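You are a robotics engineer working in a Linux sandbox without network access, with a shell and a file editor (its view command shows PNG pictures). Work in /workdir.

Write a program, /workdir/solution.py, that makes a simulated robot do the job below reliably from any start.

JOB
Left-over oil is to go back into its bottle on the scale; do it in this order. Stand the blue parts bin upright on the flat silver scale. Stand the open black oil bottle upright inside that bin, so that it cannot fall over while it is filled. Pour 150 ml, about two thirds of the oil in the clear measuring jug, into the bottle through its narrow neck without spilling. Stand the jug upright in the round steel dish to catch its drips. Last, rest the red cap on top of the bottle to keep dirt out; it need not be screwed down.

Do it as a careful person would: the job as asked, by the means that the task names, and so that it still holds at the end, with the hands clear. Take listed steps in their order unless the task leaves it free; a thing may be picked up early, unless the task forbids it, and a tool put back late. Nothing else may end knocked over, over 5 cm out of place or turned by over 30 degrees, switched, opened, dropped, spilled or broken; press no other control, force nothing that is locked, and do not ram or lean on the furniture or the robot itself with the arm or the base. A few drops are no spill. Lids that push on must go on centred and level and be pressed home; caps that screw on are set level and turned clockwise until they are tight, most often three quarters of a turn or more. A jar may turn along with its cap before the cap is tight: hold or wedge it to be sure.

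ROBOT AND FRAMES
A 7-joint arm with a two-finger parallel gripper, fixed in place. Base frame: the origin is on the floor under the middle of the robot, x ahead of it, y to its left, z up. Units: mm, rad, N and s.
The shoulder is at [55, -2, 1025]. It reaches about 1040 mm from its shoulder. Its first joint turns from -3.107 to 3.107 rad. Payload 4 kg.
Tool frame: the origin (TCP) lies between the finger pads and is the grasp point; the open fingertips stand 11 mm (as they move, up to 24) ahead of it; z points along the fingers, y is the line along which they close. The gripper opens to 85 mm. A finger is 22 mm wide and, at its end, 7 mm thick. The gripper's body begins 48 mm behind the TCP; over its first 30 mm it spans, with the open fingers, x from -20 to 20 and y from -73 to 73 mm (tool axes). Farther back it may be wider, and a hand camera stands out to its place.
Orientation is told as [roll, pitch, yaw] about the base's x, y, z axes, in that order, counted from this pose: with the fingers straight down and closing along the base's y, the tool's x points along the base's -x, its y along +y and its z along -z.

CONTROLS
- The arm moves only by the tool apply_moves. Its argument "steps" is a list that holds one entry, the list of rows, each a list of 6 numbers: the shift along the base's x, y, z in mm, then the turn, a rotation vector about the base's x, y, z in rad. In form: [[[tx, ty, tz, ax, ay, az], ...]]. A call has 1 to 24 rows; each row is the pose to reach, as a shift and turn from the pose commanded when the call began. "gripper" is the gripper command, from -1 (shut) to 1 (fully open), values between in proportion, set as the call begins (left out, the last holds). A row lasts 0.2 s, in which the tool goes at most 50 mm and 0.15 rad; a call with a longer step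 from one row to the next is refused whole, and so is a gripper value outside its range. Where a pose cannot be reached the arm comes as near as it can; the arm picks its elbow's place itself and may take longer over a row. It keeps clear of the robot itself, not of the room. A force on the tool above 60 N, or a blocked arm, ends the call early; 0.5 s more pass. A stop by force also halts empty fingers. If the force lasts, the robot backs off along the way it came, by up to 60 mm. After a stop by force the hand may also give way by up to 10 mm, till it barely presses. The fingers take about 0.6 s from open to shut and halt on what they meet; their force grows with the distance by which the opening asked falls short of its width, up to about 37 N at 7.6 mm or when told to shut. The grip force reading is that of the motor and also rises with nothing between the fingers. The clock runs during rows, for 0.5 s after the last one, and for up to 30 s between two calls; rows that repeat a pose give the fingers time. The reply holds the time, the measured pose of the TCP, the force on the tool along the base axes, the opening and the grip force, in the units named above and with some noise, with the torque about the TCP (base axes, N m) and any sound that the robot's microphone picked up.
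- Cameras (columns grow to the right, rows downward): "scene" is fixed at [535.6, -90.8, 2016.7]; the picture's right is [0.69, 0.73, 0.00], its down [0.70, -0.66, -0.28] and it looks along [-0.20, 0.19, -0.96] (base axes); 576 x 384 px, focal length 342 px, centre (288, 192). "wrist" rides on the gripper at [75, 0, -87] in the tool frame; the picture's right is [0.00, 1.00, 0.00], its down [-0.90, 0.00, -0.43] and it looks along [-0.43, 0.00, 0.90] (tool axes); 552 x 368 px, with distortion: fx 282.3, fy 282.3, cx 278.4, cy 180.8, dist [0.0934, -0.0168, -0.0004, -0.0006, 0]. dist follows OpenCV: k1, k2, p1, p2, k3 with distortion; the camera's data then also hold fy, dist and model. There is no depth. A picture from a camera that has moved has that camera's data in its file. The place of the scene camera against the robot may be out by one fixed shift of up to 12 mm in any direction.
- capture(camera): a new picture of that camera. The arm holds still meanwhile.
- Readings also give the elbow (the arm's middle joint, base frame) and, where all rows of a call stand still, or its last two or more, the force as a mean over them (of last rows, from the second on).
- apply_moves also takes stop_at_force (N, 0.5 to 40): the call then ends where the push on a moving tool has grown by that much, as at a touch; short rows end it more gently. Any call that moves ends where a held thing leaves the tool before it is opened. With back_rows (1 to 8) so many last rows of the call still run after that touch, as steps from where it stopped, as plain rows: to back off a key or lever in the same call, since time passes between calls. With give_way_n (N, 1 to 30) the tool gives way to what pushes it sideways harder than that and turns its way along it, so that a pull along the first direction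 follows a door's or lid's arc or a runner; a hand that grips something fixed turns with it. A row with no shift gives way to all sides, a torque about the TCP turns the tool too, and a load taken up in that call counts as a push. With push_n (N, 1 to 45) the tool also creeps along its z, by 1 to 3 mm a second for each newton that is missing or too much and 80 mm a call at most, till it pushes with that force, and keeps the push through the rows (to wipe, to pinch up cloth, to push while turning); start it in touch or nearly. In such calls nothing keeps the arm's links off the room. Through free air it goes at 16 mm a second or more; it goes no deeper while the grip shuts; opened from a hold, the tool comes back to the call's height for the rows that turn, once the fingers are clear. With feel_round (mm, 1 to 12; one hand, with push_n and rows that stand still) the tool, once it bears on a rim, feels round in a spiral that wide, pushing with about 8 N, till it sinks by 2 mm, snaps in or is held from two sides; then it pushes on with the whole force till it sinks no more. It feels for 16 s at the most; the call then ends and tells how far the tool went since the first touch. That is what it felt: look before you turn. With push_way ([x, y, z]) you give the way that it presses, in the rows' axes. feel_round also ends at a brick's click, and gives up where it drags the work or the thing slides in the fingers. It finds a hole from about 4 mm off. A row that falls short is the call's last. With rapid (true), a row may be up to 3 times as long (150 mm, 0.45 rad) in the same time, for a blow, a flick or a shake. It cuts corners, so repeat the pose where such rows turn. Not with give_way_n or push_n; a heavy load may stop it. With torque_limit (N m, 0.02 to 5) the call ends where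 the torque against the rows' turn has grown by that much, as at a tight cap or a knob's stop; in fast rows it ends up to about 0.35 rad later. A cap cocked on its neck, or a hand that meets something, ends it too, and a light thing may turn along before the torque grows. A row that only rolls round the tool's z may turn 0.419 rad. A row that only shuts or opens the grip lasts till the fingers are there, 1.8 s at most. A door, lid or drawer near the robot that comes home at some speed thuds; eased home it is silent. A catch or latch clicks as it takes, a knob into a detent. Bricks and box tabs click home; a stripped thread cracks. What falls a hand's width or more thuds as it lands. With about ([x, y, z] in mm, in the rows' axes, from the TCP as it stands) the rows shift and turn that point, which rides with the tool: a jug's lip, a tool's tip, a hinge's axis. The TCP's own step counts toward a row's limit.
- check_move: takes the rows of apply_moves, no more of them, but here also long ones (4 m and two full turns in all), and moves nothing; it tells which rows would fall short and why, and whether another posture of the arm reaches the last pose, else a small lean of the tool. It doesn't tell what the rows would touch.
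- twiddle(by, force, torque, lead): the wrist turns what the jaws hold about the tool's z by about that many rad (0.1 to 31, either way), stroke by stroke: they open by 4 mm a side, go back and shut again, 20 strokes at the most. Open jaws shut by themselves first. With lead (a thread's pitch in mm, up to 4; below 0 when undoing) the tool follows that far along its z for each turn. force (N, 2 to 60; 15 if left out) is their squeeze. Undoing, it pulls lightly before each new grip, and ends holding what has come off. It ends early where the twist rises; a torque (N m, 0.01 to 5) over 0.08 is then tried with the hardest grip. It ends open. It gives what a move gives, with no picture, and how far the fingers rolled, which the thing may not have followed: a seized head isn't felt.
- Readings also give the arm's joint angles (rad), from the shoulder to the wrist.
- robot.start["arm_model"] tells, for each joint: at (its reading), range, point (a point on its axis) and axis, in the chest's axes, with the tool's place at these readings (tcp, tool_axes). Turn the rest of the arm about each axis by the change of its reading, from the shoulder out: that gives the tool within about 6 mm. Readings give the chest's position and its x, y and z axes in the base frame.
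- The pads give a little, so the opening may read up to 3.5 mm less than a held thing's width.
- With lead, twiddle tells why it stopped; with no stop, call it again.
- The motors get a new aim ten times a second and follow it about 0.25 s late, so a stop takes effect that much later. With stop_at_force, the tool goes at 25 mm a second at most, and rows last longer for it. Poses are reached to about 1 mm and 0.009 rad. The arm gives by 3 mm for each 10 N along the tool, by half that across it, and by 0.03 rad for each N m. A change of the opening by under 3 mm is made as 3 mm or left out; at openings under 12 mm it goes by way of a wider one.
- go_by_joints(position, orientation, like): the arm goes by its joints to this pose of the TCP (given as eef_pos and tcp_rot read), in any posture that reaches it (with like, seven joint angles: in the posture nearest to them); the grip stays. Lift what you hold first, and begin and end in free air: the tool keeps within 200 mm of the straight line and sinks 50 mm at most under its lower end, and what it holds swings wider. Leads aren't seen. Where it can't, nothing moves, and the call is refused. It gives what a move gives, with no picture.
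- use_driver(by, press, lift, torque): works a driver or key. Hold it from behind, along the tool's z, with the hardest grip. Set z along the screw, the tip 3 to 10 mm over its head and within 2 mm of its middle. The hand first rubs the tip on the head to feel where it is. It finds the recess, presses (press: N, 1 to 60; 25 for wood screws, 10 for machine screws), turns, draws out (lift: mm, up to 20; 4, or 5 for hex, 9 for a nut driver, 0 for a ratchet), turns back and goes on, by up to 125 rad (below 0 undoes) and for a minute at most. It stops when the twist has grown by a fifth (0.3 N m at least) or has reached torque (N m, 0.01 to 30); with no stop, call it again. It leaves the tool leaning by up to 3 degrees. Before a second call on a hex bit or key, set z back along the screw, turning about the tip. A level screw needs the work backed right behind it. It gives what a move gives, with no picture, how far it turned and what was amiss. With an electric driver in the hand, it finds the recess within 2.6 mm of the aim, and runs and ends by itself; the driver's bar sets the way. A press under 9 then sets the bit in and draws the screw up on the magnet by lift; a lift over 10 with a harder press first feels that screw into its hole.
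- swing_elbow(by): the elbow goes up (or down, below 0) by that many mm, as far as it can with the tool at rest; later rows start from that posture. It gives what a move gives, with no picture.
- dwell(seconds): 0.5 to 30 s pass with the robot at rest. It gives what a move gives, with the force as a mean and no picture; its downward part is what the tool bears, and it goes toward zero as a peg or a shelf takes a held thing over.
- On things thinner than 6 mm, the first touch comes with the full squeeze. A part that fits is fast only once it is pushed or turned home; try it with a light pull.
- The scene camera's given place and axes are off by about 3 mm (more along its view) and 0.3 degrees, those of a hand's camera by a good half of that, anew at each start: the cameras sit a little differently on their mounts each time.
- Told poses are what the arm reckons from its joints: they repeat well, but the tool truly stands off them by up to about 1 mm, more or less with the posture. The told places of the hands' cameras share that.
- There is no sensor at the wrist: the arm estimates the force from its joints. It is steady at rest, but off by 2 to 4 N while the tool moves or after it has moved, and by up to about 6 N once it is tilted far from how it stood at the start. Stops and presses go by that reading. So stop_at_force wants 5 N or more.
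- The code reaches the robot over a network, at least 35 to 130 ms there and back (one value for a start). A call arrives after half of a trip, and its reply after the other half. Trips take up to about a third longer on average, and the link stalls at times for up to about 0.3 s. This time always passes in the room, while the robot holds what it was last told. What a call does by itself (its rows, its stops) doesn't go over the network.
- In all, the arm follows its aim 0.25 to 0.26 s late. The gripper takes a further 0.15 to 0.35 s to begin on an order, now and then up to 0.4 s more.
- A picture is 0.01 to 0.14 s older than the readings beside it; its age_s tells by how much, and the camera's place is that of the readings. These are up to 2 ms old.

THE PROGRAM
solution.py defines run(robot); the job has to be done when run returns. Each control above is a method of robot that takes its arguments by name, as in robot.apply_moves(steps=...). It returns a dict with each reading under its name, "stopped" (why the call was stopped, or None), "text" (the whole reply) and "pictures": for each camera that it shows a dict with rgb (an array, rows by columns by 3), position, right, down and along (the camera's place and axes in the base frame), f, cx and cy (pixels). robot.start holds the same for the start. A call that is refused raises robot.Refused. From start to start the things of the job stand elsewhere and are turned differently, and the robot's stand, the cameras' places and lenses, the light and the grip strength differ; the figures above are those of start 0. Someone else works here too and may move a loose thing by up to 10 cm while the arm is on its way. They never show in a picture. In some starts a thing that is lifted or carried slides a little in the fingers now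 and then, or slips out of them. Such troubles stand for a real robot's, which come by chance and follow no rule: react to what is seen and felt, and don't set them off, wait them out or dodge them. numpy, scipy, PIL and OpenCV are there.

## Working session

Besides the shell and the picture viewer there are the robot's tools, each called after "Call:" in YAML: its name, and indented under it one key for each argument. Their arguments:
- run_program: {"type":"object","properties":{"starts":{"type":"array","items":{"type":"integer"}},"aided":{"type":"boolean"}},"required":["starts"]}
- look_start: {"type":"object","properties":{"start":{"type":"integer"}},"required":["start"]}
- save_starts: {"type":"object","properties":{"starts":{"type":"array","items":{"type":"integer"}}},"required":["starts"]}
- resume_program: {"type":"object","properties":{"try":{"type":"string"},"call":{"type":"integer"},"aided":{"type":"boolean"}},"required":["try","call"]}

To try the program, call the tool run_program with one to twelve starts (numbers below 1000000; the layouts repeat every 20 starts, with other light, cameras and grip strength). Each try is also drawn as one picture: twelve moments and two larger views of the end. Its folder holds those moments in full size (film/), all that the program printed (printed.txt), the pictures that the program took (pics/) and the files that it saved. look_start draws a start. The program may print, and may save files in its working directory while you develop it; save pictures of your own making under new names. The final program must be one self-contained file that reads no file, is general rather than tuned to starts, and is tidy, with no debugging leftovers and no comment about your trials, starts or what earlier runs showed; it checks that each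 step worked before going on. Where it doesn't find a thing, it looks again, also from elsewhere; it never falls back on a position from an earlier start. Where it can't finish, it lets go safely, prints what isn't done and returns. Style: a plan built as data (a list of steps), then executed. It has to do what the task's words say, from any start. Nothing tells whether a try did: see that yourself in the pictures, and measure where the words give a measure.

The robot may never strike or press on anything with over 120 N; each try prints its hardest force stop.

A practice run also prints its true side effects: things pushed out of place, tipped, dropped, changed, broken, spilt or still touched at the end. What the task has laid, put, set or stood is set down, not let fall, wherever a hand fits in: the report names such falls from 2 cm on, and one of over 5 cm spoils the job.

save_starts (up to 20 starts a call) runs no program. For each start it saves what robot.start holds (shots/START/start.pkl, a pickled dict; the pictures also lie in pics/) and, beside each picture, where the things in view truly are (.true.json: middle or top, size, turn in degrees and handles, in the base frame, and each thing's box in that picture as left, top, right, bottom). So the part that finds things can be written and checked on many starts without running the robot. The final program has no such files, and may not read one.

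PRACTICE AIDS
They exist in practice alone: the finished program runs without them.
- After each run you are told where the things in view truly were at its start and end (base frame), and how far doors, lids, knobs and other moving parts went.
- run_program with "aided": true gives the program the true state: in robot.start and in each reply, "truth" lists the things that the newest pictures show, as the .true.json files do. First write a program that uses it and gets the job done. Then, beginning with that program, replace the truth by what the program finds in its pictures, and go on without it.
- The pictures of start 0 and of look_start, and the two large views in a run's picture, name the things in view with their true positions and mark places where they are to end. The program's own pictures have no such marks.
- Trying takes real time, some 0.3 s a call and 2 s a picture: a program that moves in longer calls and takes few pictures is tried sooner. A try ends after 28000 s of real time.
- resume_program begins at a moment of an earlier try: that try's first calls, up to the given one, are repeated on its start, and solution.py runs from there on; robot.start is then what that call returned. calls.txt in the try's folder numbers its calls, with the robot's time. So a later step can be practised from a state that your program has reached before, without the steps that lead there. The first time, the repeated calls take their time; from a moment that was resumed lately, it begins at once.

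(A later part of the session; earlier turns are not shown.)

```bash
cd /workdir && sed -n 1,420p solution.py
```

```text
"""Puts left-over oil back into its bottle on the scale. Units: mm, rad, g, s; base frame unless told otherwise."""
import itertools
import math
from dataclasses import dataclass
from typing import Callable, NamedTuple

import cv2
import numpy as np
from scipy import ndimage
from scipy.spatial.transform import Rotation

X, Y, Z = np.eye(3)
TOOL_DOWN = np.diag([-1.0, 1.0, -1.0])
CAMERA_AT = np.array([75.0, 0.0, -87.0])
CAMERA_AXES = np.array([[0.0, 1.0, 0.0], [-0.902, 0.0, -0.432], [-0.432, 0.0, 0.902]])   # right, down, along
MAST = np.array([-60.0, 170.0])
BENCH = 860.0
FREE_AIR = BENCH + 335


class Trouble(Exception):
    """Something did not go as planned."""


class NoWay(Trouble):
    """No move was found that is both clear and in reach."""


# ---------------------------------------------------------------- poses

def unit(v):
    return np.asarray(v, float) / np.linalg.norm(v, axis=-1, keepdims=True)


def turn(axis, angle):
    return Rotation.from_rotvec(np.asarray(axis, float) * angle).as_matrix()


def pose(at=(0, 0, 0), axes=np.eye(3)):
    T = np.eye(4)
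    T[:3, :3], T[:3, 3] = axes, at
    return T


def standing(x, y, z, yaw=0.0):
    return pose((x, y, z), turn(Z, yaw))


def shifted(T, by):
    return pose(T[:3, 3] + by, T[:3, :3])


def at_height(T, z):
    return shifted(T, Z * (z - T[2, 3]))


def turned_about(point, axes):
    return pose(point - axes @ point, axes)


def placed(T, points):
    return np.asarray(points, float) @ T[:3, :3].T + T[:3, 3]


def inverse(T):
    return pose(-T[:3, :3].T @ T[:3, 3], T[:3, :3].T)


def yaw_of(T):
    return math.atan2(T[1, 0], T[0, 0])


def righted(T):
    return standing(*T[:3, 3], yaw_of(T))


def fallen(T):
    return T[2, 2] < 0.5


def all_round(count):
    return np.arange(count) * 2 * math.pi / count


def difference(A, B):
    """Shift and rotation vector that lead from pose A to pose B."""
    return B[:3, 3] - A[:3, 3], Rotation.from_matrix(B[:3, :3] @ A[:3, :3].T).as_rotvec()


def apart(A, B):
    """Distance and angle between two poses."""
    return np.linalg.norm(difference(A, B), axis=1)


def between(A, B, shares):
    """Poses at the given shares of the straight way from A to B."""
    shift, spin = difference(A, B)
    poses = np.tile(A, (len(shares), 1, 1))
    poses[:, :3, 3] += np.outer(shares, shift)
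    poses[:, :3, :3] = Rotation.from_rotvec(np.outer(shares, spin)).as_matrix() @ A[:3, :3]
    return poses


def resample(route, step, step_angle):
    """Poses along a route, no more than the given steps apart."""
    poses = [route[0]]
    for A, B in zip(route, route[1:]):
        count = max(1, math.ceil(max(apart(A, B) / (step, step_angle))))
        poses.extend(between(A, B, np.arange(1, count + 1) / count))
    return np.array(poses)


def tool_axes(heading, lean=0.0):
    """Fingers down, the camera on the side `heading`, the fingers leaning towards that side by `lean`."""
    return turn(Z, heading + math.pi) @ turn(Y, lean) @ TOOL_DOWN


# ---------------------------------------------------------------- the arm

class Kinematics:
    """The arm's geometry, used to choose grips and postures that keep a whole move in reach."""

    def __init__(self, start):
        model = start["arm_model"]
        origin, axes = np.array(start["chest position"]), np.array(start["chest axes"]).T
        self.zero = np.array(model["at"])
        self.low, self.high = np.array(model["range"]).T
        self.points = np.array(model["point"]) @ axes.T + origin
        self.axes = unit(np.array(model["axis"]) @ axes.T)
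        self.tool = pose(axes @ model["tcp"] + origin,
                         Rotation.from_matrix(axes @ np.array(model["tool_axes"]).T).as_matrix())
        self.skew = [np.cross(np.eye(3), a) for a in self.axes]
        self.shoulder = np.append(self.points[0, :2], self.points[1, 2])
        self.hand = np.linalg.norm(self.tool[:3, 3] - self.points[5])
        self.refused = []     # postures to which the robot found no way from where it is

    def forward(self, q):
        """Tool place, tool axes, joint places and joint axes for many postures at once."""
        R, t = np.tile(np.eye(3), (len(q), 1, 1)), np.zeros((len(q), 3))
        points, axes = [], []
        for j, K in enumerate(self.skew):
            points.append(R @ self.points[j] + t)
            axes.append(R @ self.axes[j])
            angle = (q[:, j] - self.zero[j])[:, None, None]
            R = R @ (np.eye(3) + np.sin(angle) * K + (1 - np.cos(angle)) * (K @ K))
            t = points[-1] - R @ self.points[j]
        return R @ self.tool[:3, 3] + t, R @ self.tool[:3, :3], np.stack(points, 1), np.stack(axes, 1)

    def track(self, q, goals, rounds):
        """Least joint motion towards the goals, as the arm itself moves; gives postures and their cost."""
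        for left in range(rounds, -1, -1):
            at, R, points, axes = self.forward(q)
            error = np.hstack([(goals[:, :3, 3] - at) / 300,
                               Rotation.from_matrix(goals[:, :3, :3] @ R.transpose(0, 2, 1)).as_rotvec()])
            J = np.concatenate([np.cross(axes, at[:, None] - points) / 300, axes], 2)
            mobility = J.transpose(0, 2, 1) @ J
            if left:
                step = (J @ np.linalg.solve(mobility + 1e-3 * np.eye(6), error[..., None]))[..., 0]
                step /= np.maximum(1, np.abs(step).max(1, keepdims=True) / 0.4)
                q = np.clip(q + step, self.low, self.high)
        singular = np.maximum(0, 1 - np.sqrt(np.abs(np.linalg.eigvalsh(mobility)[:, 0])) / 0.16)
        miss = np.maximum(0, np.linalg.norm(error, axis=1) - 0.004)
        return q, self.strain(q, points, at) + 12 * singular ** 2 + 1000 * miss

    def strain(self, q, points, at):
        """Cost of coming near joint limits, the upper arm, the things on the bench, or the mast."""
        margin = np.minimum(q - self.low, self.high - q)
        cost = 6 * (np.maximum(0, np.array([.4, .4, .4, .35, .4, .3, .4]) - margin) ** 2).sum(1) / 0.16
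        upper_arm = np.linspace(points[:, 1], points[:, 3], 3)
        cost += 6 * (np.maximum(0, 290 - np.linalg.norm(upper_arm - at, axis=2).min(0)) / 50) ** 2
        cost += 3 * (np.maximum(0, BENCH + 400 - points[:, 3, 2]) / 100) ** 2
        return cost + self.near_mast(points, at) + 0.05 * q[:, 2] ** 2

    @staticmethod
    def near_mast(points, at):
        corners = [points[:, 1], points[:, 3], points[:, 5], at]
        links = np.vstack([np.linspace(a, b, 5)[1:] for a, b in zip(corners, corners[1:])])
        return 6 * (np.maximum(0, 165 - np.linalg.norm(links[1:, :, :2] - MAST, axis=2).min(0)) / 45) ** 2

    def wrist(self, T):
        """The wrist's centre as seen from the shoulder."""
        return T[:3, 3] - self.hand * T[:3, 2] - self.shoulder

    def outward(self, T):
        return unit(self.wrist(T) * (1, 1, 0))

    def leaned_out(self, T, angle):
        """Pose T, turned about the TCP so that the fingers point further away from the robot."""
        return pose(T[:3, 3], turn(np.cross(self.outward(T), Z), angle) @ T[:3, :3])

    def seeds(self, T):
        side = math.atan2(*self.wrist(T)[1::-1])
        return [[side + 0.7 * swing, 0.45, swing, 1.4, 0.0, 1.2, roll]
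                for swing in (-1.3, -0.65, 0.0, 0.65, 1.3) for roll in (-1.6, 1.6)]

    def drawn_in(self, T, reach):
        """Pose T, shifted on its level towards the robot till the wrist is within `reach` of the shoulder."""
        wrist = self.wrist(T)
        out, most = np.linalg.norm(wrist[:2]), math.sqrt(max(reach ** 2 - wrist[2] ** 2, 150 ** 2))
        return shifted(T, -wrist * (1, 1, 0) * max(0, 1 - most / out))

    def perch(self, T):
        """A pose like T in free air over the things, well within reach and not pointing back at the robot."""
        T = self.leaned_out(T, max(0, -T[:3, 2] @ self.outward(T)))
        return self.drawn_in(at_height(T, max(T[2, 3], FREE_AIR)), 690)

    def swing(self, joints, q):
        """Cost of going by the joints to each posture: for the way's length, its dip, and passing the mast."""
        way = joints + np.linspace(0, 1, 11)[1:-1, None, None] * (q - joints)
        at, R, points, _ = self.forward(way.reshape(-1, 7))
        lowest = np.min([at, at + R @ CAMERA_AT - 20, points[:, 5] - 40], 0)[:, 2].reshape(9, -1).min(0)
        cost = 0.3 * np.abs(q - joints).max(1) + np.clip((FREE_AIR - 30 - lowest) / 8, 0, 4)
        cost += np.minimum(self.near_mast(points, at).reshape(9, -1).max(0), 15)
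        return cost + sum(20 * (np.abs(q - posture).max(1) < 0.8) for posture in self.refused)

    def rate(self, routes, joints, any_posture):
        """Cost of each route and the posture to begin it in: the present one, unless any will do."""
        paths = [resample(route, 50, 0.15) for route in routes]
        owners = [(i, seed) for i, path in enumerate(paths) for seed in [joints] + self.seeds(path[0]) * any_posture]
        which, q = np.array([i for i, _ in owners]), np.array([seed for _, seed in owners], float)
        first, worst = self.track(q, np.array([path[0] for path in paths])[which], 25)
        worst *= any_posture
        q, total, longest = first, np.zeros(len(q)), max(map(len, paths))
        for k in range(1, longest):
            moved, cost = self.track(q, np.array([path[min(k, len(path) - 1)] for path in paths])[which], 3)
            cost += 10 * np.maximum(0, np.abs(moved - q).max(1) - 0.35)
            q, worst, total = moved, np.maximum(worst, cost), total + cost
        cost = worst + 0.2 * total / longest + any_posture * self.swing(joints, first)
        best = [min(np.flatnonzero(which == i), key=cost.__getitem__) for i in range(len(routes))]
        return cost[best], first[best]


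class Arm:
    """The robot's controls in terms of tool poses."""

    def __init__(self, robot):
        self.robot = robot
        self.model = Kinematics(robot.start)
        self.note(robot.start)

    def note(self, reply):
        self.pose = pose(reply["eef_pos"], Rotation.from_euler("xyz", reply["tcp_rot"]).as_matrix() @ TOOL_DOWN)
        self.joints, self.width = np.array(reply["joint angles"]), reply["width"]
        return reply

    def play(self, poses, **options):
        """Runs through poses, one a row; gives the reason if the arm stopped early."""
        for part in np.array_split(np.array(poses), math.ceil(len(poses) / 24)):
            rows = [np.concatenate(difference(self.pose, T)).tolist() for T in part]
            reply = self.note(self.robot.apply_moves(steps=[rows], **options))
            if reply["stopped"]:
                return reply["stopped"]
            if max(apart(self.pose, part[-1]) / (8, 0.06)) > 1:
                raise Trouble("the arm fell short of a pose")
        return None

    def follow(self, poses, **options):
        stopped = self.play(poses, **options)
        if stopped:
            raise Trouble(f"the arm stopped: {stopped}")

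    def move(self, *route, speed=160.0, rate=0.5, **options):
        """Moves along a route (mm/s, rad/s), easing in and out of each leg."""
        for goal in resample([self.pose, *route], 4.5 * speed, 4.5 * rate)[1:]:
            if max(apart(self.pose, goal) / (0.5, 0.004)) > 1:
                count = min(24, math.ceil(max(apart(self.pose, goal) / (speed, rate)) / 0.2 + 1))
                share = np.arange(1, count + 1) / count
                self.follow(between(self.pose, goal, share - 0.05 * np.sin(2 * math.pi * share)), **options)

    def jump(self, T, posture):
        """Goes by the joints to a pose in free air, in the given posture; tells whether there was a way."""
        angles = Rotation.from_matrix(T[:3, :3] @ TOOL_DOWN).as_euler("xyz")
        try:
            reply = self.robot.go_by_joints(position=T[:3, 3].tolist(), orientation=angles.tolist(),
                                            like=posture.tolist())
        except self.robot.Refused:
            self.model.refused.append(posture)
            return False
        self.model.refused.clear()
        if self.note(reply)["stopped"]:
            raise Trouble(f"the arm stopped: {reply['stopped']}")
        return True

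    def grip(self, width):
        self.note(self.robot.apply_moves(steps=[[[0.0] * 6] * 5], gripper=float(np.clip(width / 42.5 - 1, -1, 1))))

    def touch_down(self, depth):
        """Sinks slowly by at most `depth` and tells whether something was met."""
        count = min(24, math.ceil(depth / 2.4))
        way = between(self.pose, shifted(self.pose, -Z * depth), np.arange(1, count + 1) / count)
        return bool(self.play(way, stop_at_force=6.0))

    def capture(self, camera):
        return self.robot.capture(camera=camera)["pictures"][camera]


# ---------------------------------------------------------------- the things

# A thing's frame lies in the middle of its foot. The scale's display faces -y, and so does the bin's low front;
# the bottle's long side runs along x; the jug's handle points along +x.
DISPLAY = np.array([1.0, -86.0, 18.0])
MOUTH = np.array([0.0, 0.0, 223.0])
LIP = np.array([-72.0, 0.0, 145.0])
BAR = np.array([93.5, 0.0, 66.0])

# The ways in which the cap may lie after a fall, as moves from where it would stand.
ON_SIDE = pose((0, 11, 20.3), turn(X, math.pi / 2))
UPSIDE_DOWN = pose((0, 0, 22), turn(X, math.pi))

# Upright blocks with rounded corners: middle along x, foot, top, half length, half width, corner radius.
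SOLIDS = {
    "bin": [(0, 0, 125, 75, 118, 5)],
    "scale": [(0, 0, 21, 85, 110, 12)],
    "bottle": [(0, 0, 185, 59, 29, 18), (0, 185, 223, 20, 20, 20)],
    "jug": [(0, 0, 145, 60, 60, 60), (14, 30, 145, 87, 12, 5)],
    "dish": [(0, 0, 42, 75, 75, 75)],
    "cap": [(0, 0, 22, 20, 20, 20)],
    "robot": [(0, -300, 130, 70, 70, 70)],
}


def rounded(half_x, half_y, radius, z, count, x=0.0):
    """Evenly spaced points, anticlockwise, on a level rectangle with rounded corners."""
    angle = (np.arange(65) + 0.5) * math.pi / 32
    c, s = np.cos(angle), np.sin(angle)
    line = np.stack([x + np.sign(c) * (half_x - radius) + radius * c,
                     np.sign(s) * (half_y - radius) + radius * s, np.full(65, float(z))], 1)
    return spaced(line, count)


def steps_along(line):
    return np.linalg.norm(np.diff(line, axis=0), axis=1)


def spaced(line, count, steps=None):
    """Evenly spaced points along a polyline, whose steps may be measured in another way."""
    run = np.append(0, np.cumsum(steps_along(line) if steps is None else steps))
    return np.stack([np.interp((np.arange(count) + 0.5) * run[-1] / count, run, c) for c in line.T], 1)


def top_of(name, T):
    return placed(T, Z * SOLIDS[name][-1][2])


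def skin(name):
    """Points on a thing's sides, as balls of no radius."""
    points = np.vstack([rounded(half_x, half_y, radius, z, max(8, (half_x + half_y) // 6), x)
                        for x, foot, top, half_x, half_y, radius in SOLIDS[name] for z in np.linspace(foot, top, 4)])
    return np.pad(points, ((0, 0), (0, 1)))


def hand_balls(opening):
    """Balls (x, y, z, radius) in the tool frame that enclose the hand and its camera."""
    fingers = [(0, side * y, z, radius) for side in (-1, 1)
               for y, z, radius in ((opening / 2 + 4, 8, 13), (opening / 2 + 14, -26, 20), (42, -65, 30))]
    return np.array(fingers + [(0, 0, -z, 46) for z in range(100, 320, 50)] + [(75, 0, -108, 36)], float)


def moved_balls(T, balls):
    return np.hstack([placed(T, balls[:, :3]), balls[:, 3:]])


def gap(points, things):
    """Distance of each point from the nearest of the things, which are given as name: pose."""
    least = np.full(points.shape[:-1], 1e3)
    for name, T in things.items():
        local = placed(inverse(T), points)
        for x, foot, top, half_x, half_y, radius in SOLIDS[name]:
            out = np.abs(local[..., :2] - (x, 0)) - (half_x - radius, half_y - radius)
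            level = np.linalg.norm(np.maximum(out, 0), axis=-1) - radius
            upright = np.maximum(foot - local[..., 2], local[..., 2] - top)
            least = np.minimum(least, np.hypot(np.maximum(level, 0), np.maximum(upright, 0)))
    return least


def crowding(route, balls, things):
    """Cost of how near balls that ride with the tool come to the things along a route."""
    poses = resample(route, 25, 0.12)
    points = np.einsum("pij,bj->pbi", poses[:, :3, :3], balls[:, :3]) + poses[:, None, :3, 3]
    room = (gap(points, things) - balls[:, 3]).min()
    return 12 * (max(0, 30 - room) / 30) ** 2 + 100 * (room < 3)


@dataclass(frozen=True)
class Handling:
    """How a thing is taken and where it is to go."""
    grips: list           # (tool pose in the thing's frame, cost)
    standoffs: tuple      # distances from the grip at which the hand pauses to look
    opening: float        # of the fingers on their way in and out
    squeeze: float        # opening asked while it is held
    thickness: tuple      # least and most opening that a good hold reads
    target: str           # the thing it is to stand on or in
    rests: list           # (its pose in the target's frame, cost)
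    leeway: float         # how far it may stand from that place
    sag: float = 0.0      # how far it tips forward in the fingers once it is lifted
    snug: bool = False    # whether it goes home only where it is centred exactly
    stances: tuple = (pose(),)    # how it may be laid back on the bench, as moves from where it stood

    def loaded(self, grip):
        """The tool's pose in the thing's frame once the fingers bear its weight."""
        return turned_about(grip[:3, 3], turn(Y, self.sag)) @ grip


def grip_on(point, heading, lean, ahead=9):
    """The tool pose that has a point between the pads, near their ends."""
    axes = tool_axes(heading, lean)
    return pose(point - ahead * axes[:, 2], axes)


def workable(T):
    """Whether the tool points down enough, with its fingers side by side, to take or leave a thing on a surface."""
    return T[2, 2] < -0.32 and abs(T[2, 1]) < 0.35


HANDLING = {
    "bin": Handling(
        grips=[(pose((73 * wall, 10, 96), tool_axes(way * math.pi / 2, lean)), 2 * abs(lean))
               for wall in (1, -1) for way in (1, -1) for lean in (0, 0.35, -0.35)],
        standoffs=(120,), opening=40, squeeze=0, thickness=(1.2, 7), target="scale",
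        rests=[(standing(x, 30, 18, way * math.pi / 2), abs(x) / 4) for way in (1, -1) for x in (0, -10, 10)],
```

Call:
run_program:
  starts: [612340,48221,330462,871903,159084,702645,264786,945127,517368,83449]

```text
start 612340: the program ran to its end; ended at 571 s after 302 calls; force stops 0; side effects: none; picture: runs/041_start612340/film.png
truly, at the start (base frame, mm): parts bin middle [141.0, 453.0, 922.0], turned -45.0 degrees; kitchen scale pan top [310.0, 324.0, 878.0], turned -45.0 degrees; motor oil bottle middle [396.0, 141.0, 971.0], turned -45.0 degrees; tub top [141.0, 453.0, 864.0], turned -45.0 degrees; measuring jug middle [562.0, 46.0, 932.0], turned -45.0 degrees; dish top [686.0, -106.0, 874.0], turned -45.0 degrees; lid middle [516.0, 233.0, 871.0], turned -45.0 degrees; kitchen scale tare button middle [275.0, 211.0, 879.0], slid to -0.0 (shut 0.0, open 2.0); steel parts dish middle [686.0, -106.0, 881.0], turned -45.0 degrees; kitchen scale middle [297.0, 311.0, 869.0], turned -45.0 degrees
truly, at the end (base frame, mm): parts bin middle [312.0, 339.0, 940.0], turned -135.0 degrees; motor oil bottle middle [309.0, 340.0, 993.0], turned -47.0 degrees; measuring jug middle [691.0, -116.0, 946.0], turned -60.0 degrees; dish top [686.0, -106.0, 874.0], turned -45.0 degrees; lid middle [309.0, 340.0, 1100.0], turned -46.0 degrees; kitchen scale middle [297.0, 311.0, 869.0], turned -45.0 degrees; kitchen scale tare button middle [275.0, 211.0, 879.0], slid to -0.0 (shut 0.0, open 2.0)
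truly, parts that move: kitchen scale tare button slides from 0 (shut) to 2 (open) mm: -0 at the start, -0 to -0 on the way, -0 at the end; repair kit box lid turns from 0 (shut) to 150 (open) degrees: -0 at the start, -0 to -0 on the way, -0 at the end; front puller jaw turns from -6 (shut) to 28 (open) degrees: -0.3 at the start, -0.3 to -0.3 on the way, -0.3 at the end; puller spindle slides from -60 (shut) to 2 (open) mm: 0 at the start, 0 to 0 on the way, 0 at the end; rear puller jaw turns from -6 (shut) to 28 (open) degrees: -0 at the start, -0 to -0 on the way, -0 at the end; shaft seal box lid turns from 0 (shut) to 150 (open) degrees: -0 at the start, -0 to -0 on the way, -0 at the end; bearing box lid turns from 0 (shut) to 150 (open) degrees: -0 at the start, -0 to -0 on the way, -0 at the end; puller screw turns from -14400 (shut) to 480 (open) degrees: -0 at the start, -0 to -0 on the way, -0 at the end
Could not yet stand the bottle in the bin: the arm stopped: stopped in row 6: the held thing left the tool; the commanded pose is now the measured one.
Poured 152 ml by the scale.
All steps are done.

start 48221: the program ran to its end; ended at 500 s after 259 calls; force stops 0; side effects: none; picture: runs/041_start48221/film.png
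truly, at the start (base frame, mm): parts bin middle [177.0, 629.0, 922.0], turned -45.0 degrees; kitchen scale pan top [345.0, 501.0, 878.0], turned -45.0 degrees; motor oil bottle middle [431.0, 318.0, 971.0], turned -45.0 degrees; tub top [177.0, 629.0, 864.0], turned -45.0 degrees; measuring jug middle [597.0, 223.0, 932.0], turned -45.0 degrees; dish top [721.0, 71.0, 874.0], turned -45.0 degrees; lid middle [552.0, 410.0, 871.0], turned -45.0 degrees; steel parts dish middle [721.0, 71.0, 881.0], turned -45.0 degrees
truly, at the end (base frame, mm): parts bin middle [346.0, 518.0, 940.0], turned -135.0 degrees; motor oil bottle middle [347.0, 520.0, 993.0], turned -45.0 degrees; measuring jug middle [728.0, 63.0, 946.0], turned -40.0 degrees; dish top [721.0, 71.0, 874.0], turned -45.0 degrees; lid middle [347.0, 520.0, 1100.0], turned -46.0 degrees; kitchen scale middle [332.0, 488.0, 869.0], turned -45.0 degrees; kitchen scale tare button middle [310.0, 388.0, 879.0], slid to -0.0 (shut 0.0, open 2.0); worn shaft seal middle [552.0, 741.0, 912.0], turned -45.0 degrees
truly, parts that move: kitchen scale tare button slides from 0 (shut) to 2 (open) mm: -0 at the start, -0 to -0 on the way, -0 at the end; shaft seal box lid turns from 0 (shut) to 150 (open) degrees: -0 at the start, -0 to -0 on the way, -0 at the end; bearing box lid turns from 0 (shut) to 150 (open) degrees: -0 at the start, -0 to -0 on the way, -0 at the end; repair kit box lid turns from 0 (shut) to 150 (open) degrees: -0 at the start, -0 to -0 on the way, -0 at the end; front puller jaw turns from -6 (shut) to 28 (open) degrees: -0.3 at the start, -0.3 to -0.3 on the way, -0.3 at the end; puller spindle slides from -60 (shut) to 2 (open) mm: 0 at the start, 0 to 0 on the way, 0 at the end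; puller screw turns from -14400 (shut) to 480 (open) degrees: -0 at the start, -0 to -0 on the way, -0 at the end; upper puller jaw turns from -6 (shut) to 28 (open) degrees: 21 at the start, 21 to 21 on the way, 21 at the end
Poured 155 ml by the scale.
All steps are done.

start 330462: the program ran to its end; ended at 511 s after 260 calls; force stops 0; side effects: none; picture: runs/041_start330462/film.png
truly, at the start (base frame, mm): parts bin middle [177.0, 417.0, 922.0], turned -45.0 degrees; kitchen scale pan top [345.0, 288.0, 878.0], turned -45.0 degrees; motor oil bottle middle [431.0, 106.0, 971.0], turned -45.0 degrees; tub top [177.0, 417.0, 864.0], turned -45.0 degrees; measuring jug middle [597.0, 11.0, 932.0], turned -45.0 degrees; dish top [721.0, -141.0, 874.0], turned -45.0 degrees; lid middle [552.0, 198.0, 871.0], turned -45.0 degrees; kitchen scale tare button middle [310.0, 176.0, 879.0], slid to -0.0 (shut 0.0, open 2.0); kitchen scale middle [332.0, 276.0, 869.0], turned -45.0 degrees; steel parts dish middle [721.0, -141.0, 881.0], turned -45.0 degrees
truly, at the end (base frame, mm): parts bin middle [347.0, 305.0, 940.0], turned -135.0 degrees; motor oil bottle middle [348.0, 306.0, 993.0], turned -45.0 degrees; measuring jug middle [726.0, -153.0, 946.0], turned -77.0 degrees; dish top [721.0, -141.0, 874.0], turned -45.0 degrees; lid middle [348.0, 306.0, 1100.0], turned -46.0 degrees; kitchen scale middle [332.0, 276.0, 869.0], turned -45.0 degrees; kitchen scale tare button middle [310.0, 176.0, 879.0], slid to -0.0 (shut 0.0, open 2.0); worn shaft seal middle [552.0, 529.0, 912.0], turned -45.0 degrees
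truly, parts that move: kitchen scale tare button slides from 0 (shut) to 2 (open) mm: -0 at the start, -0 to -0 on the way, -0 at the end; upper puller jaw turns from -6 (shut) to 28 (open) degrees: 21 at the start, 21 to 21 on the way, 21 at the end; front puller jaw turns from -6 (shut) to 28 (open) degrees: -0.3 at the start, -0.3 to -0.3 on the way, -0.3 at the end; puller spindle slides from -60 (shut) to 2 (open) mm: 0 at the start, 0 to 0 on the way, 0 at the end; puller screw turns from -14400 (shut) to 480 (open) degrees: -0 at the start, -0 to -0 on the way, -0 at the end; shaft seal box lid turns from 0 (shut) to 150 (open) degrees: -0 at the start, -0 to -0 on the way, -0 at the end; bearing box lid turns from 0 (shut) to 150 (open) degrees: -0 at the start, -0 to -0 on the way, -0 at the end; repair kit box lid turns from 0 (shut) to 150 (open) degrees: -0 at the start, -0 to -0 on the way, -0 at the end
Poured 158 ml by the scale.
All steps are done.

start 871903: the program ran to its end; ended at 541 s after 260 calls; force stops 0; side effects: none; picture: runs/041_start871903/film.png
truly, at the start (base frame, mm): parts bin middle [106.0, 417.0, 922.0], turned -45.0 degrees; kitchen scale pan top [274.0, 288.0, 878.0], turned -45.0 degrees; motor oil bottle middle [361.0, 106.0, 971.0], turned -45.0 degrees; tub top [106.0, 417.0, 864.0], turned -45.0 degrees; measuring jug middle [527.0, 11.0, 932.0], turned -45.0 degrees; dish top [651.0, -141.0, 874.0], turned -45.0 degrees; lid middle [481.0, 198.0, 871.0], turned -45.0 degrees; kitchen scale tare button middle [240.0, 176.0, 879.0], slid to -0.0 (shut 0.0, open 2.0); steel parts dish middle [651.0, -141.0, 881.0], turned -45.0 degrees; kitchen scale middle [262.0, 276.0, 869.0], turned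 -45.0 degrees
truly, at the end (base frame, mm): parts bin middle [275.0, 304.0, 940.0], turned -135.0 degrees; motor oil bottle middle [273.0, 304.0, 993.0], turned -46.0 degrees; measuring jug middle [652.0, -155.0, 946.0], turned -78.0 degrees; dish top [651.0, -141.0, 874.0], turned -45.0 degrees; lid middle [274.0, 304.0, 1100.0], turned -46.0 degrees; kitchen scale middle [262.0, 276.0, 869.0], turned -45.0 degrees; kitchen scale tare button middle [240.0, 176.0, 879.0], slid to -0.0 (shut 0.0, open 2.0)
truly, parts that move: kitchen scale tare button slides from 0 (shut) to 2 (open) mm: -0 at the start, -0 to -0 on the way, -0 at the end; repair kit box lid turns from 0 (shut) to 150 (open) degrees: -0 at the start, -0 to -0 on the way, -0 at the end; front puller jaw turns from -6 (shut) to 28 (open) degrees: -0.3 at the start, -0.3 to -0.3 on the way, -0.3 at the end; puller screw turns from -14400 (shut) to 480 (open) degrees: -0 at the start, -0 to -0 on the way, -0 at the end; puller spindle slides from -60 (shut) to 2 (open) mm: 0 at the start, 0 to 0 on the way, 0 at the end; rear puller jaw turns from -6 (shut) to 28 (open) degrees: -0 at the start, -0 to -0 on the way, -0 at the end; shaft seal box lid turns from 0 (shut) to 150 (open) degrees: -0 at the start, -0 to -0 on the way, -0 at the end; bearing box lid turns from 0 (shut) to 150 (open) degrees: -0 at the start, -0 to -0 on the way, -0 at the end
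Poured 153 ml by the scale.
All steps are done.

start 159084: the program ran to its end; ended at 640 s after 310 calls; force stops 0; side effects: none; picture: runs/041_start159084/film.png
truly, at the start (base frame, mm): parts bin middle [106.0, 417.0, 922.0], turned -45.0 degrees; kitchen scale pan top [274.0, 288.0, 878.0], turned -45.0 degrees; motor oil bottle middle [361.0, 106.0, 971.0], turned -45.0 degrees; tub top [106.0, 417.0, 864.0], turned -45.0 degrees; measuring jug middle [527.0, 11.0, 932.0], turned -45.0 degrees; dish top [651.0, -141.0, 874.0], turned -45.0 degrees; lid middle [481.0, 198.0, 871.0], turned -45.0 degrees; kitchen scale tare button middle [240.0, 176.0, 879.0], slid to -0.0 (shut 0.0, open 2.0); steel parts dish middle [651.0, -141.0, 881.0], turned -45.0 degrees; kitchen scale middle [262.0, 276.0, 869.0], turned -45.0 degrees
truly, at the end (base frame, mm): parts bin middle [275.0, 305.0, 940.0], turned -135.0 degrees; motor oil bottle middle [274.0, 305.0, 993.0], turned -46.0 degrees; measuring jug middle [653.0, -150.0, 946.0], turned -79.0 degrees; dish top [651.0, -141.0, 874.0], turned -45.0 degrees; lid middle [274.0, 306.0, 1100.0], turned -46.0 degrees; kitchen scale middle [262.0, 276.0, 869.0], turned -45.0 degrees; kitchen scale tare button middle [240.0, 176.0, 879.0], slid to -0.0 (shut 0.0, open 2.0)
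truly, parts that move: kitchen scale tare button slides from 0 (shut) to 2 (open) mm: -0 at the start, -0 to -0 on the way, -0 at the end; front puller jaw turns from -6 (shut) to 28 (open) degrees: -0.3 at the start, -0.3 to -0.3 on the way, -0.3 at the end; puller spindle slides from -60 (shut) to 2 (open) mm: 0 at the start, 0 to 0 on the way, 0 at the end; shaft seal box lid turns from 0 (shut) to 150 (open) degrees: -0 at the start, -0 to -0 on the way, -0 at the end; bearing box lid turns from 0 (shut) to 150 (open) degrees: -0 at the start, -0 to -0 on the way, -0 at the end; repair kit box lid turns from 0 (shut) to 150 (open) degrees: -0 at the start, -0 to -0 on the way, -0 at the end; puller screw turns from -14400 (shut) to 480 (open) degrees: -0 at the start, -0 to -0 on the way, -0 at the end
Poured 160 ml by the scale.
All steps are done.

start 702645: the program ran to its end; ended at 525 s after 261 calls; force stops 0; side effects: none; picture: runs/041_start702645/film.png
truly, at the start (base frame, mm): parts bin middle [177.0, 559.0, 922.0], turned -45.0 degrees; kitchen scale pan top [345.0, 430.0, 878.0], turned -45.0 degrees; motor oil bottle middle [431.0, 247.0, 971.0], turned -45.0 degrees; tub top [177.0, 559.0, 864.0], turned -45.0 degrees; measuring jug middle [597.0, 152.0, 932.0], turned -45.0 degrees; dish top [721.0, 0.0, 874.0], turned -45.0 degrees; lid middle [552.0, 339.0, 871.0], turned -45.0 degrees; steel parts dish middle [721.0, 0.0, 881.0], turned -45.0 degrees; kitchen scale tare button middle [310.0, 317.0, 879.0], slid to -0.0 (shut 0.0, open 2.0)
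truly, at the end (base frame, mm): parts bin middle [355.0, 438.0, 940.0], turned -135.0 degrees; motor oil bottle middle [354.0, 438.0, 993.0], turned -45.0 degrees; measuring jug middle [724.0, -12.0, 946.0], turned -78.0 degrees; dish top [721.0, 0.0, 874.0], turned -45.0 degrees; lid middle [354.0, 438.0, 1100.0], turned -46.0 degrees; kitchen scale middle [332.0, 417.0, 869.0], turned -45.0 degrees; kitchen scale tare button middle [310.0, 317.0, 879.0], slid to -0.0 (shut 0.0, open 2.0); worn shaft seal middle [552.0, 670.0, 912.0], turned -45.0 degrees
truly, parts that move: kitchen scale tare button slides from 0 (shut) to 2 (open) mm: -0 at the start, -0 to -0 on the way, -0 at the end; front puller jaw turns from -6 (shut) to 28 (open) degrees: -0.3 at the start, -0.3 to -0.3 on the way, -0.3 at the end; puller spindle slides from -60 (shut) to 2 (open) mm: 0 at the start, 0 to 0 on the way, 0 at the end; shaft seal box lid turns from 0 (shut) to 150 (open) degrees: -0 at the start, -0 to -0 on the way, -0 at the end; bearing box lid turns from 0 (shut) to 150 (open) degrees: -0 at the start, -0 to -0 on the way, -0 at the end; repair kit box lid turns from 0 (shut) to 150 (open) degrees: -0 at the start, -0 to -0 on the way, -0 at the end; puller screw turns from -14400 (shut) to 480 (open) degrees: -0 at the start, -0 to -0 on the way, -0 at the end; upper puller jaw turns from -6 (shut) to 28 (open) degrees: 21 at the start, 21 to 21 on the way, 21 at the end
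Poured 154 ml by the scale.
All steps are done.

start 264786: the program ran to its end; ended at 529 s after 259 calls; force stops 0; side effects: none; picture: runs/041_start264786/film.png
truly, at the start (base frame, mm): parts bin middle [212.0, 453.0, 922.0], turned -45.0 degrees; kitchen scale pan top [380.0, 324.0, 878.0], turned -45.0 degrees; motor oil bottle middle [467.0, 141.0, 971.0], turned -45.0 degrees; tub top [212.0, 453.0, 864.0], turned -45.0 degrees; measuring jug middle [633.0, 46.0, 932.0], turned -45.0 degrees; dish top [757.0, -106.0, 874.0], turned -45.0 degrees; lid middle [587.0, 233.0, 871.0], turned -45.0 degrees; kitchen scale tare button middle [346.0, 211.0, 879.0], slid to -0.0 (shut 0.0, open 2.0); kitchen scale middle [368.0, 311.0, 869.0], turned -45.0 degrees
truly, at the end (base frame, mm): parts bin middle [384.0, 339.0, 940.0], turned -135.0 degrees; motor oil bottle middle [387.0, 339.0, 993.0], turned -46.0 degrees; measuring jug middle [763.0, -119.0, 946.0], turned -58.0 degrees; dish top [757.0, -106.0, 874.0], turned -45.0 degrees; lid middle [387.0, 339.0, 1100.0], turned -46.0 degrees; kitchen scale middle [368.0, 311.0, 869.0], turned -45.0 degrees; kitchen scale tare button middle [346.0, 211.0, 879.0], slid to -0.0 (shut 0.0, open 2.0); worn shaft seal middle [587.0, 564.0, 912.0], turned -45.0 degrees
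truly, parts that move: kitchen scale tare button slides from 0 (shut) to 2 (open) mm: -0 at the start, -0 to -0 on the way, -0 at the end; shaft seal box lid turns from 0 (shut) to 150 (open) degrees: -0 at the start, -0 to -0 on the way, -0 at the end; bearing box lid turns from 0 (shut) to 150 (open) degrees: -0 at the start, -0 to -0 on the way, -0 at the end; repair kit box lid turns from 0 (shut) to 150 (open) degrees: -0 at the start, -0 to -0 on the way, -0 at the end; upper puller jaw turns from -6 (shut) to 28 (open) degrees: 21 at the start, 21 to 21 on the way, 21 at the end; front puller jaw turns from -6 (shut) to 28 (open) degrees: -0.3 at the start, -0.3 to -0.3 on the way, -0.3 at the end; puller spindle slides from -60 (shut) to 2 (open) mm: 0 at the start, 0 to 0 on the way, 0 at the end; puller screw turns from -14400 (shut) to 480 (open) degrees: -0 at the start, -0 to -0 on the way, -0 at the end
Poured 155 ml by the scale.
All steps are done.

start 945127: the program ran to its end; ended at 587 s after 292 calls; force stops 0; side effects: none; picture: runs/041_start945127/film.png
truly, at the start (base frame, mm): parts bin middle [177.0, 559.0, 922.0], turned -45.0 degrees; kitchen scale pan top [345.0, 430.0, 878.0], turned -45.0 degrees; motor oil bottle middle [431.0, 247.0, 971.0], turned -45.0 degrees; tub top [177.0, 559.0, 864.0], turned -45.0 degrees; measuring jug middle [597.0, 152.0, 932.0], turned -45.0 degrees; dish top [721.0, 0.0, 874.0], turned -45.0 degrees; lid middle [552.0, 339.0, 871.0], turned -45.0 degrees; kitchen scale tare button middle [310.0, 317.0, 879.0], slid to -0.0 (shut 0.0, open 2.0); steel parts dish middle [721.0, 0.0, 881.0], turned -45.0 degrees
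truly, at the end (base frame, mm): parts bin middle [347.0, 445.0, 940.0], turned -135.0 degrees; motor oil bottle middle [345.0, 445.0, 993.0], turned -46.0 degrees; measuring jug middle [731.0, -9.0, 946.0], turned -37.0 degrees; dish top [721.0, 0.0, 874.0], turned -45.0 degrees; lid middle [346.0, 445.0, 1100.0], turned -46.0 degrees; kitchen scale middle [332.0, 417.0, 869.0], turned -45.0 degrees; kitchen scale tare button middle [310.0, 317.0, 879.0], slid to -0.0 (shut 0.0, open 2.0); worn shaft seal middle [552.0, 670.0, 912.0], turned -45.0 degrees
truly, parts that move: kitchen scale tare button slides from 0 (shut) to 2 (open) mm: -0 at the start, -0 to -0 on the way, -0 at the end; front puller jaw turns from -6 (shut) to 28 (open) degrees: -0.3 at the start, -0.3 to -0.3 on the way, -0.3 at the end; puller spindle slides from -60 (shut) to 2 (open) mm: 0 at the start, 0 to 0 on the way, 0 at the end; shaft seal box lid turns from 0 (shut) to 150 (open) degrees: -0 at the start, -0 to -0 on the way, -0 at the end; bearing box lid turns from 0 (shut) to 150 (open) degrees: -0 at the start, -0 to -0 on the way, -0 at the end; repair kit box lid turns from 0 (shut) to 150 (open) degrees: -0 at the start, -0 to -0 on the way, -0 at the end
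Poured 153 ml by the scale.
All steps are done.

start 517368: the program ran to its end; ended at 540 s after 262 calls; force stops 0; side effects: none; picture: runs/041_start517368/film.png
truly, at the start (base frame, mm): parts bin middle [212.0, 453.0, 922.0], turned -45.0 degrees; kitchen scale pan top [380.0, 324.0, 878.0], turned -45.0 degrees; motor oil bottle middle [467.0, 141.0, 971.0], turned -45.0 degrees; tub top [212.0, 453.0, 864.0], turned -45.0 degrees; measuring jug middle [633.0, 46.0, 932.0], turned -45.0 degrees; dish top [757.0, -106.0, 874.0], turned -45.0 degrees; lid middle [587.0, 233.0, 871.0], turned -45.0 degrees; kitchen scale tare button middle [346.0, 211.0, 879.0], slid to -0.0 (shut 0.0, open 2.0); kitchen scale middle [368.0, 311.0, 869.0], turned -45.0 degrees
truly, at the end (base frame, mm): parts bin middle [381.0, 339.0, 940.0], turned -135.0 degrees; motor oil bottle middle [383.0, 339.0, 993.0], turned -45.0 degrees; measuring jug middle [764.0, -116.0, 946.0], turned -59.0 degrees; dish top [757.0, -106.0, 874.0], turned -45.0 degrees; lid middle [383.0, 339.0, 1100.0], turned -46.0 degrees; kitchen scale middle [368.0, 311.0, 869.0], turned -45.0 degrees; kitchen scale tare button middle [346.0, 211.0, 879.0], slid to -0.0 (shut 0.0, open 2.0); worn shaft seal middle [587.0, 564.0, 912.0], turned -45.0 degrees
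truly, parts that move: kitchen scale tare button slides from 0 (shut) to 2 (open) mm: -0 at the start, -0 to -0 on the way, -0 at the end; shaft seal box lid turns from 0 (shut) to 150 (open) degrees: -0 at the start, -0 to -0 on the way, -0 at the end; bearing box lid turns from 0 (shut) to 150 (open) degrees: -0 at the start, -0 to -0 on the way, -0 at the end; repair kit box lid turns from 0 (shut) to 150 (open) degrees: -0 at the start, -0 to -0 on the way, -0 at the end; upper puller jaw turns from -6 (shut) to 28 (open) degrees: 21 at the start, 21 to 21 on the way, 21 at the end; front puller jaw turns from -6 (shut) to 28 (open) degrees: -0.3 at the start, -0.3 to -0.3 on the way, -0.3 at the end; puller spindle slides from -60 (shut) to 2 (open) mm: 0 at the start, 0 to 0 on the way, 0 at the end; puller screw turns from -14400 (shut) to 480 (open) degrees: -0 at the start, -0 to -0 on the way, -0 at the end
Poured 154 ml by the scale.
All steps are done.

start 83449: the program ran to its end; ended at 522 s after 260 calls; force stops 0; side effects: none; picture: runs/041_start83449/film.png
truly, at the start (base frame, mm): parts bin middle [106.0, 417.0, 922.0], turned -45.0 degrees; kitchen scale pan top [274.0, 288.0, 878.0], turned -45.0 degrees; motor oil bottle middle [361.0, 106.0, 971.0], turned -45.0 degrees; tub top [106.0, 417.0, 864.0], turned -45.0 degrees; measuring jug middle [527.0, 11.0, 932.0], turned -45.0 degrees; dish top [651.0, -141.0, 874.0], turned -45.0 degrees; lid middle [481.0, 198.0, 871.0], turned -45.0 degrees; kitchen scale tare button middle [240.0, 176.0, 879.0], slid to -0.0 (shut 0.0, open 2.0); steel parts dish middle [651.0, -141.0, 881.0], turned -45.0 degrees; kitchen scale middle [262.0, 276.0, 869.0], turned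 -45.0 degrees
truly, at the end (base frame, mm): parts bin middle [276.0, 303.0, 940.0], turned -135.0 degrees; motor oil bottle middle [273.0, 305.0, 993.0], turned -46.0 degrees; measuring jug middle [652.0, -154.0, 946.0], turned -78.0 degrees; dish top [651.0, -141.0, 874.0], turned -45.0 degrees; lid middle [273.0, 305.0, 1100.0], turned -46.0 degrees; kitchen scale middle [262.0, 276.0, 869.0], turned -45.0 degrees; kitchen scale tare button middle [240.0, 176.0, 879.0], slid to -0.0 (shut 0.0, open 2.0)
truly, parts that move: kitchen scale tare button slides from 0 (shut) to 2 (open) mm: -0 at the start, -0 to -0 on the way, -0 at the end; front puller jaw turns from -6 (shut) to 28 (open) degrees: -0.3 at the start, -0.3 to -0.3 on the way, -0.3 at the end; puller spindle slides from -60 (shut) to 2 (open) mm: 0 at the start, 0 to 0 on the way, 0 at the end; shaft seal box lid turns from 0 (shut) to 150 (open) degrees: -0 at the start, -0 to -0 on the way, -0 at the end; bearing box lid turns from 0 (shut) to 150 (open) degrees: -0 at the start, -0 to -0 on the way, -0 at the end; repair kit box lid turns from 0 (shut) to 150 (open) degrees: -0 at the start, -0 to -0 on the way, -0 at the end; puller screw turns from -14400 (shut) to 480 (open) degrees: -0 at the start, -0 to -0 on the way, -0 at the end; upper puller jaw turns from -6 (shut) to 28 (open) degrees: 21 at the start, 21 to 21 on the way, 21 at the end
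Poured 153 ml by the scale.
All steps are done.
```

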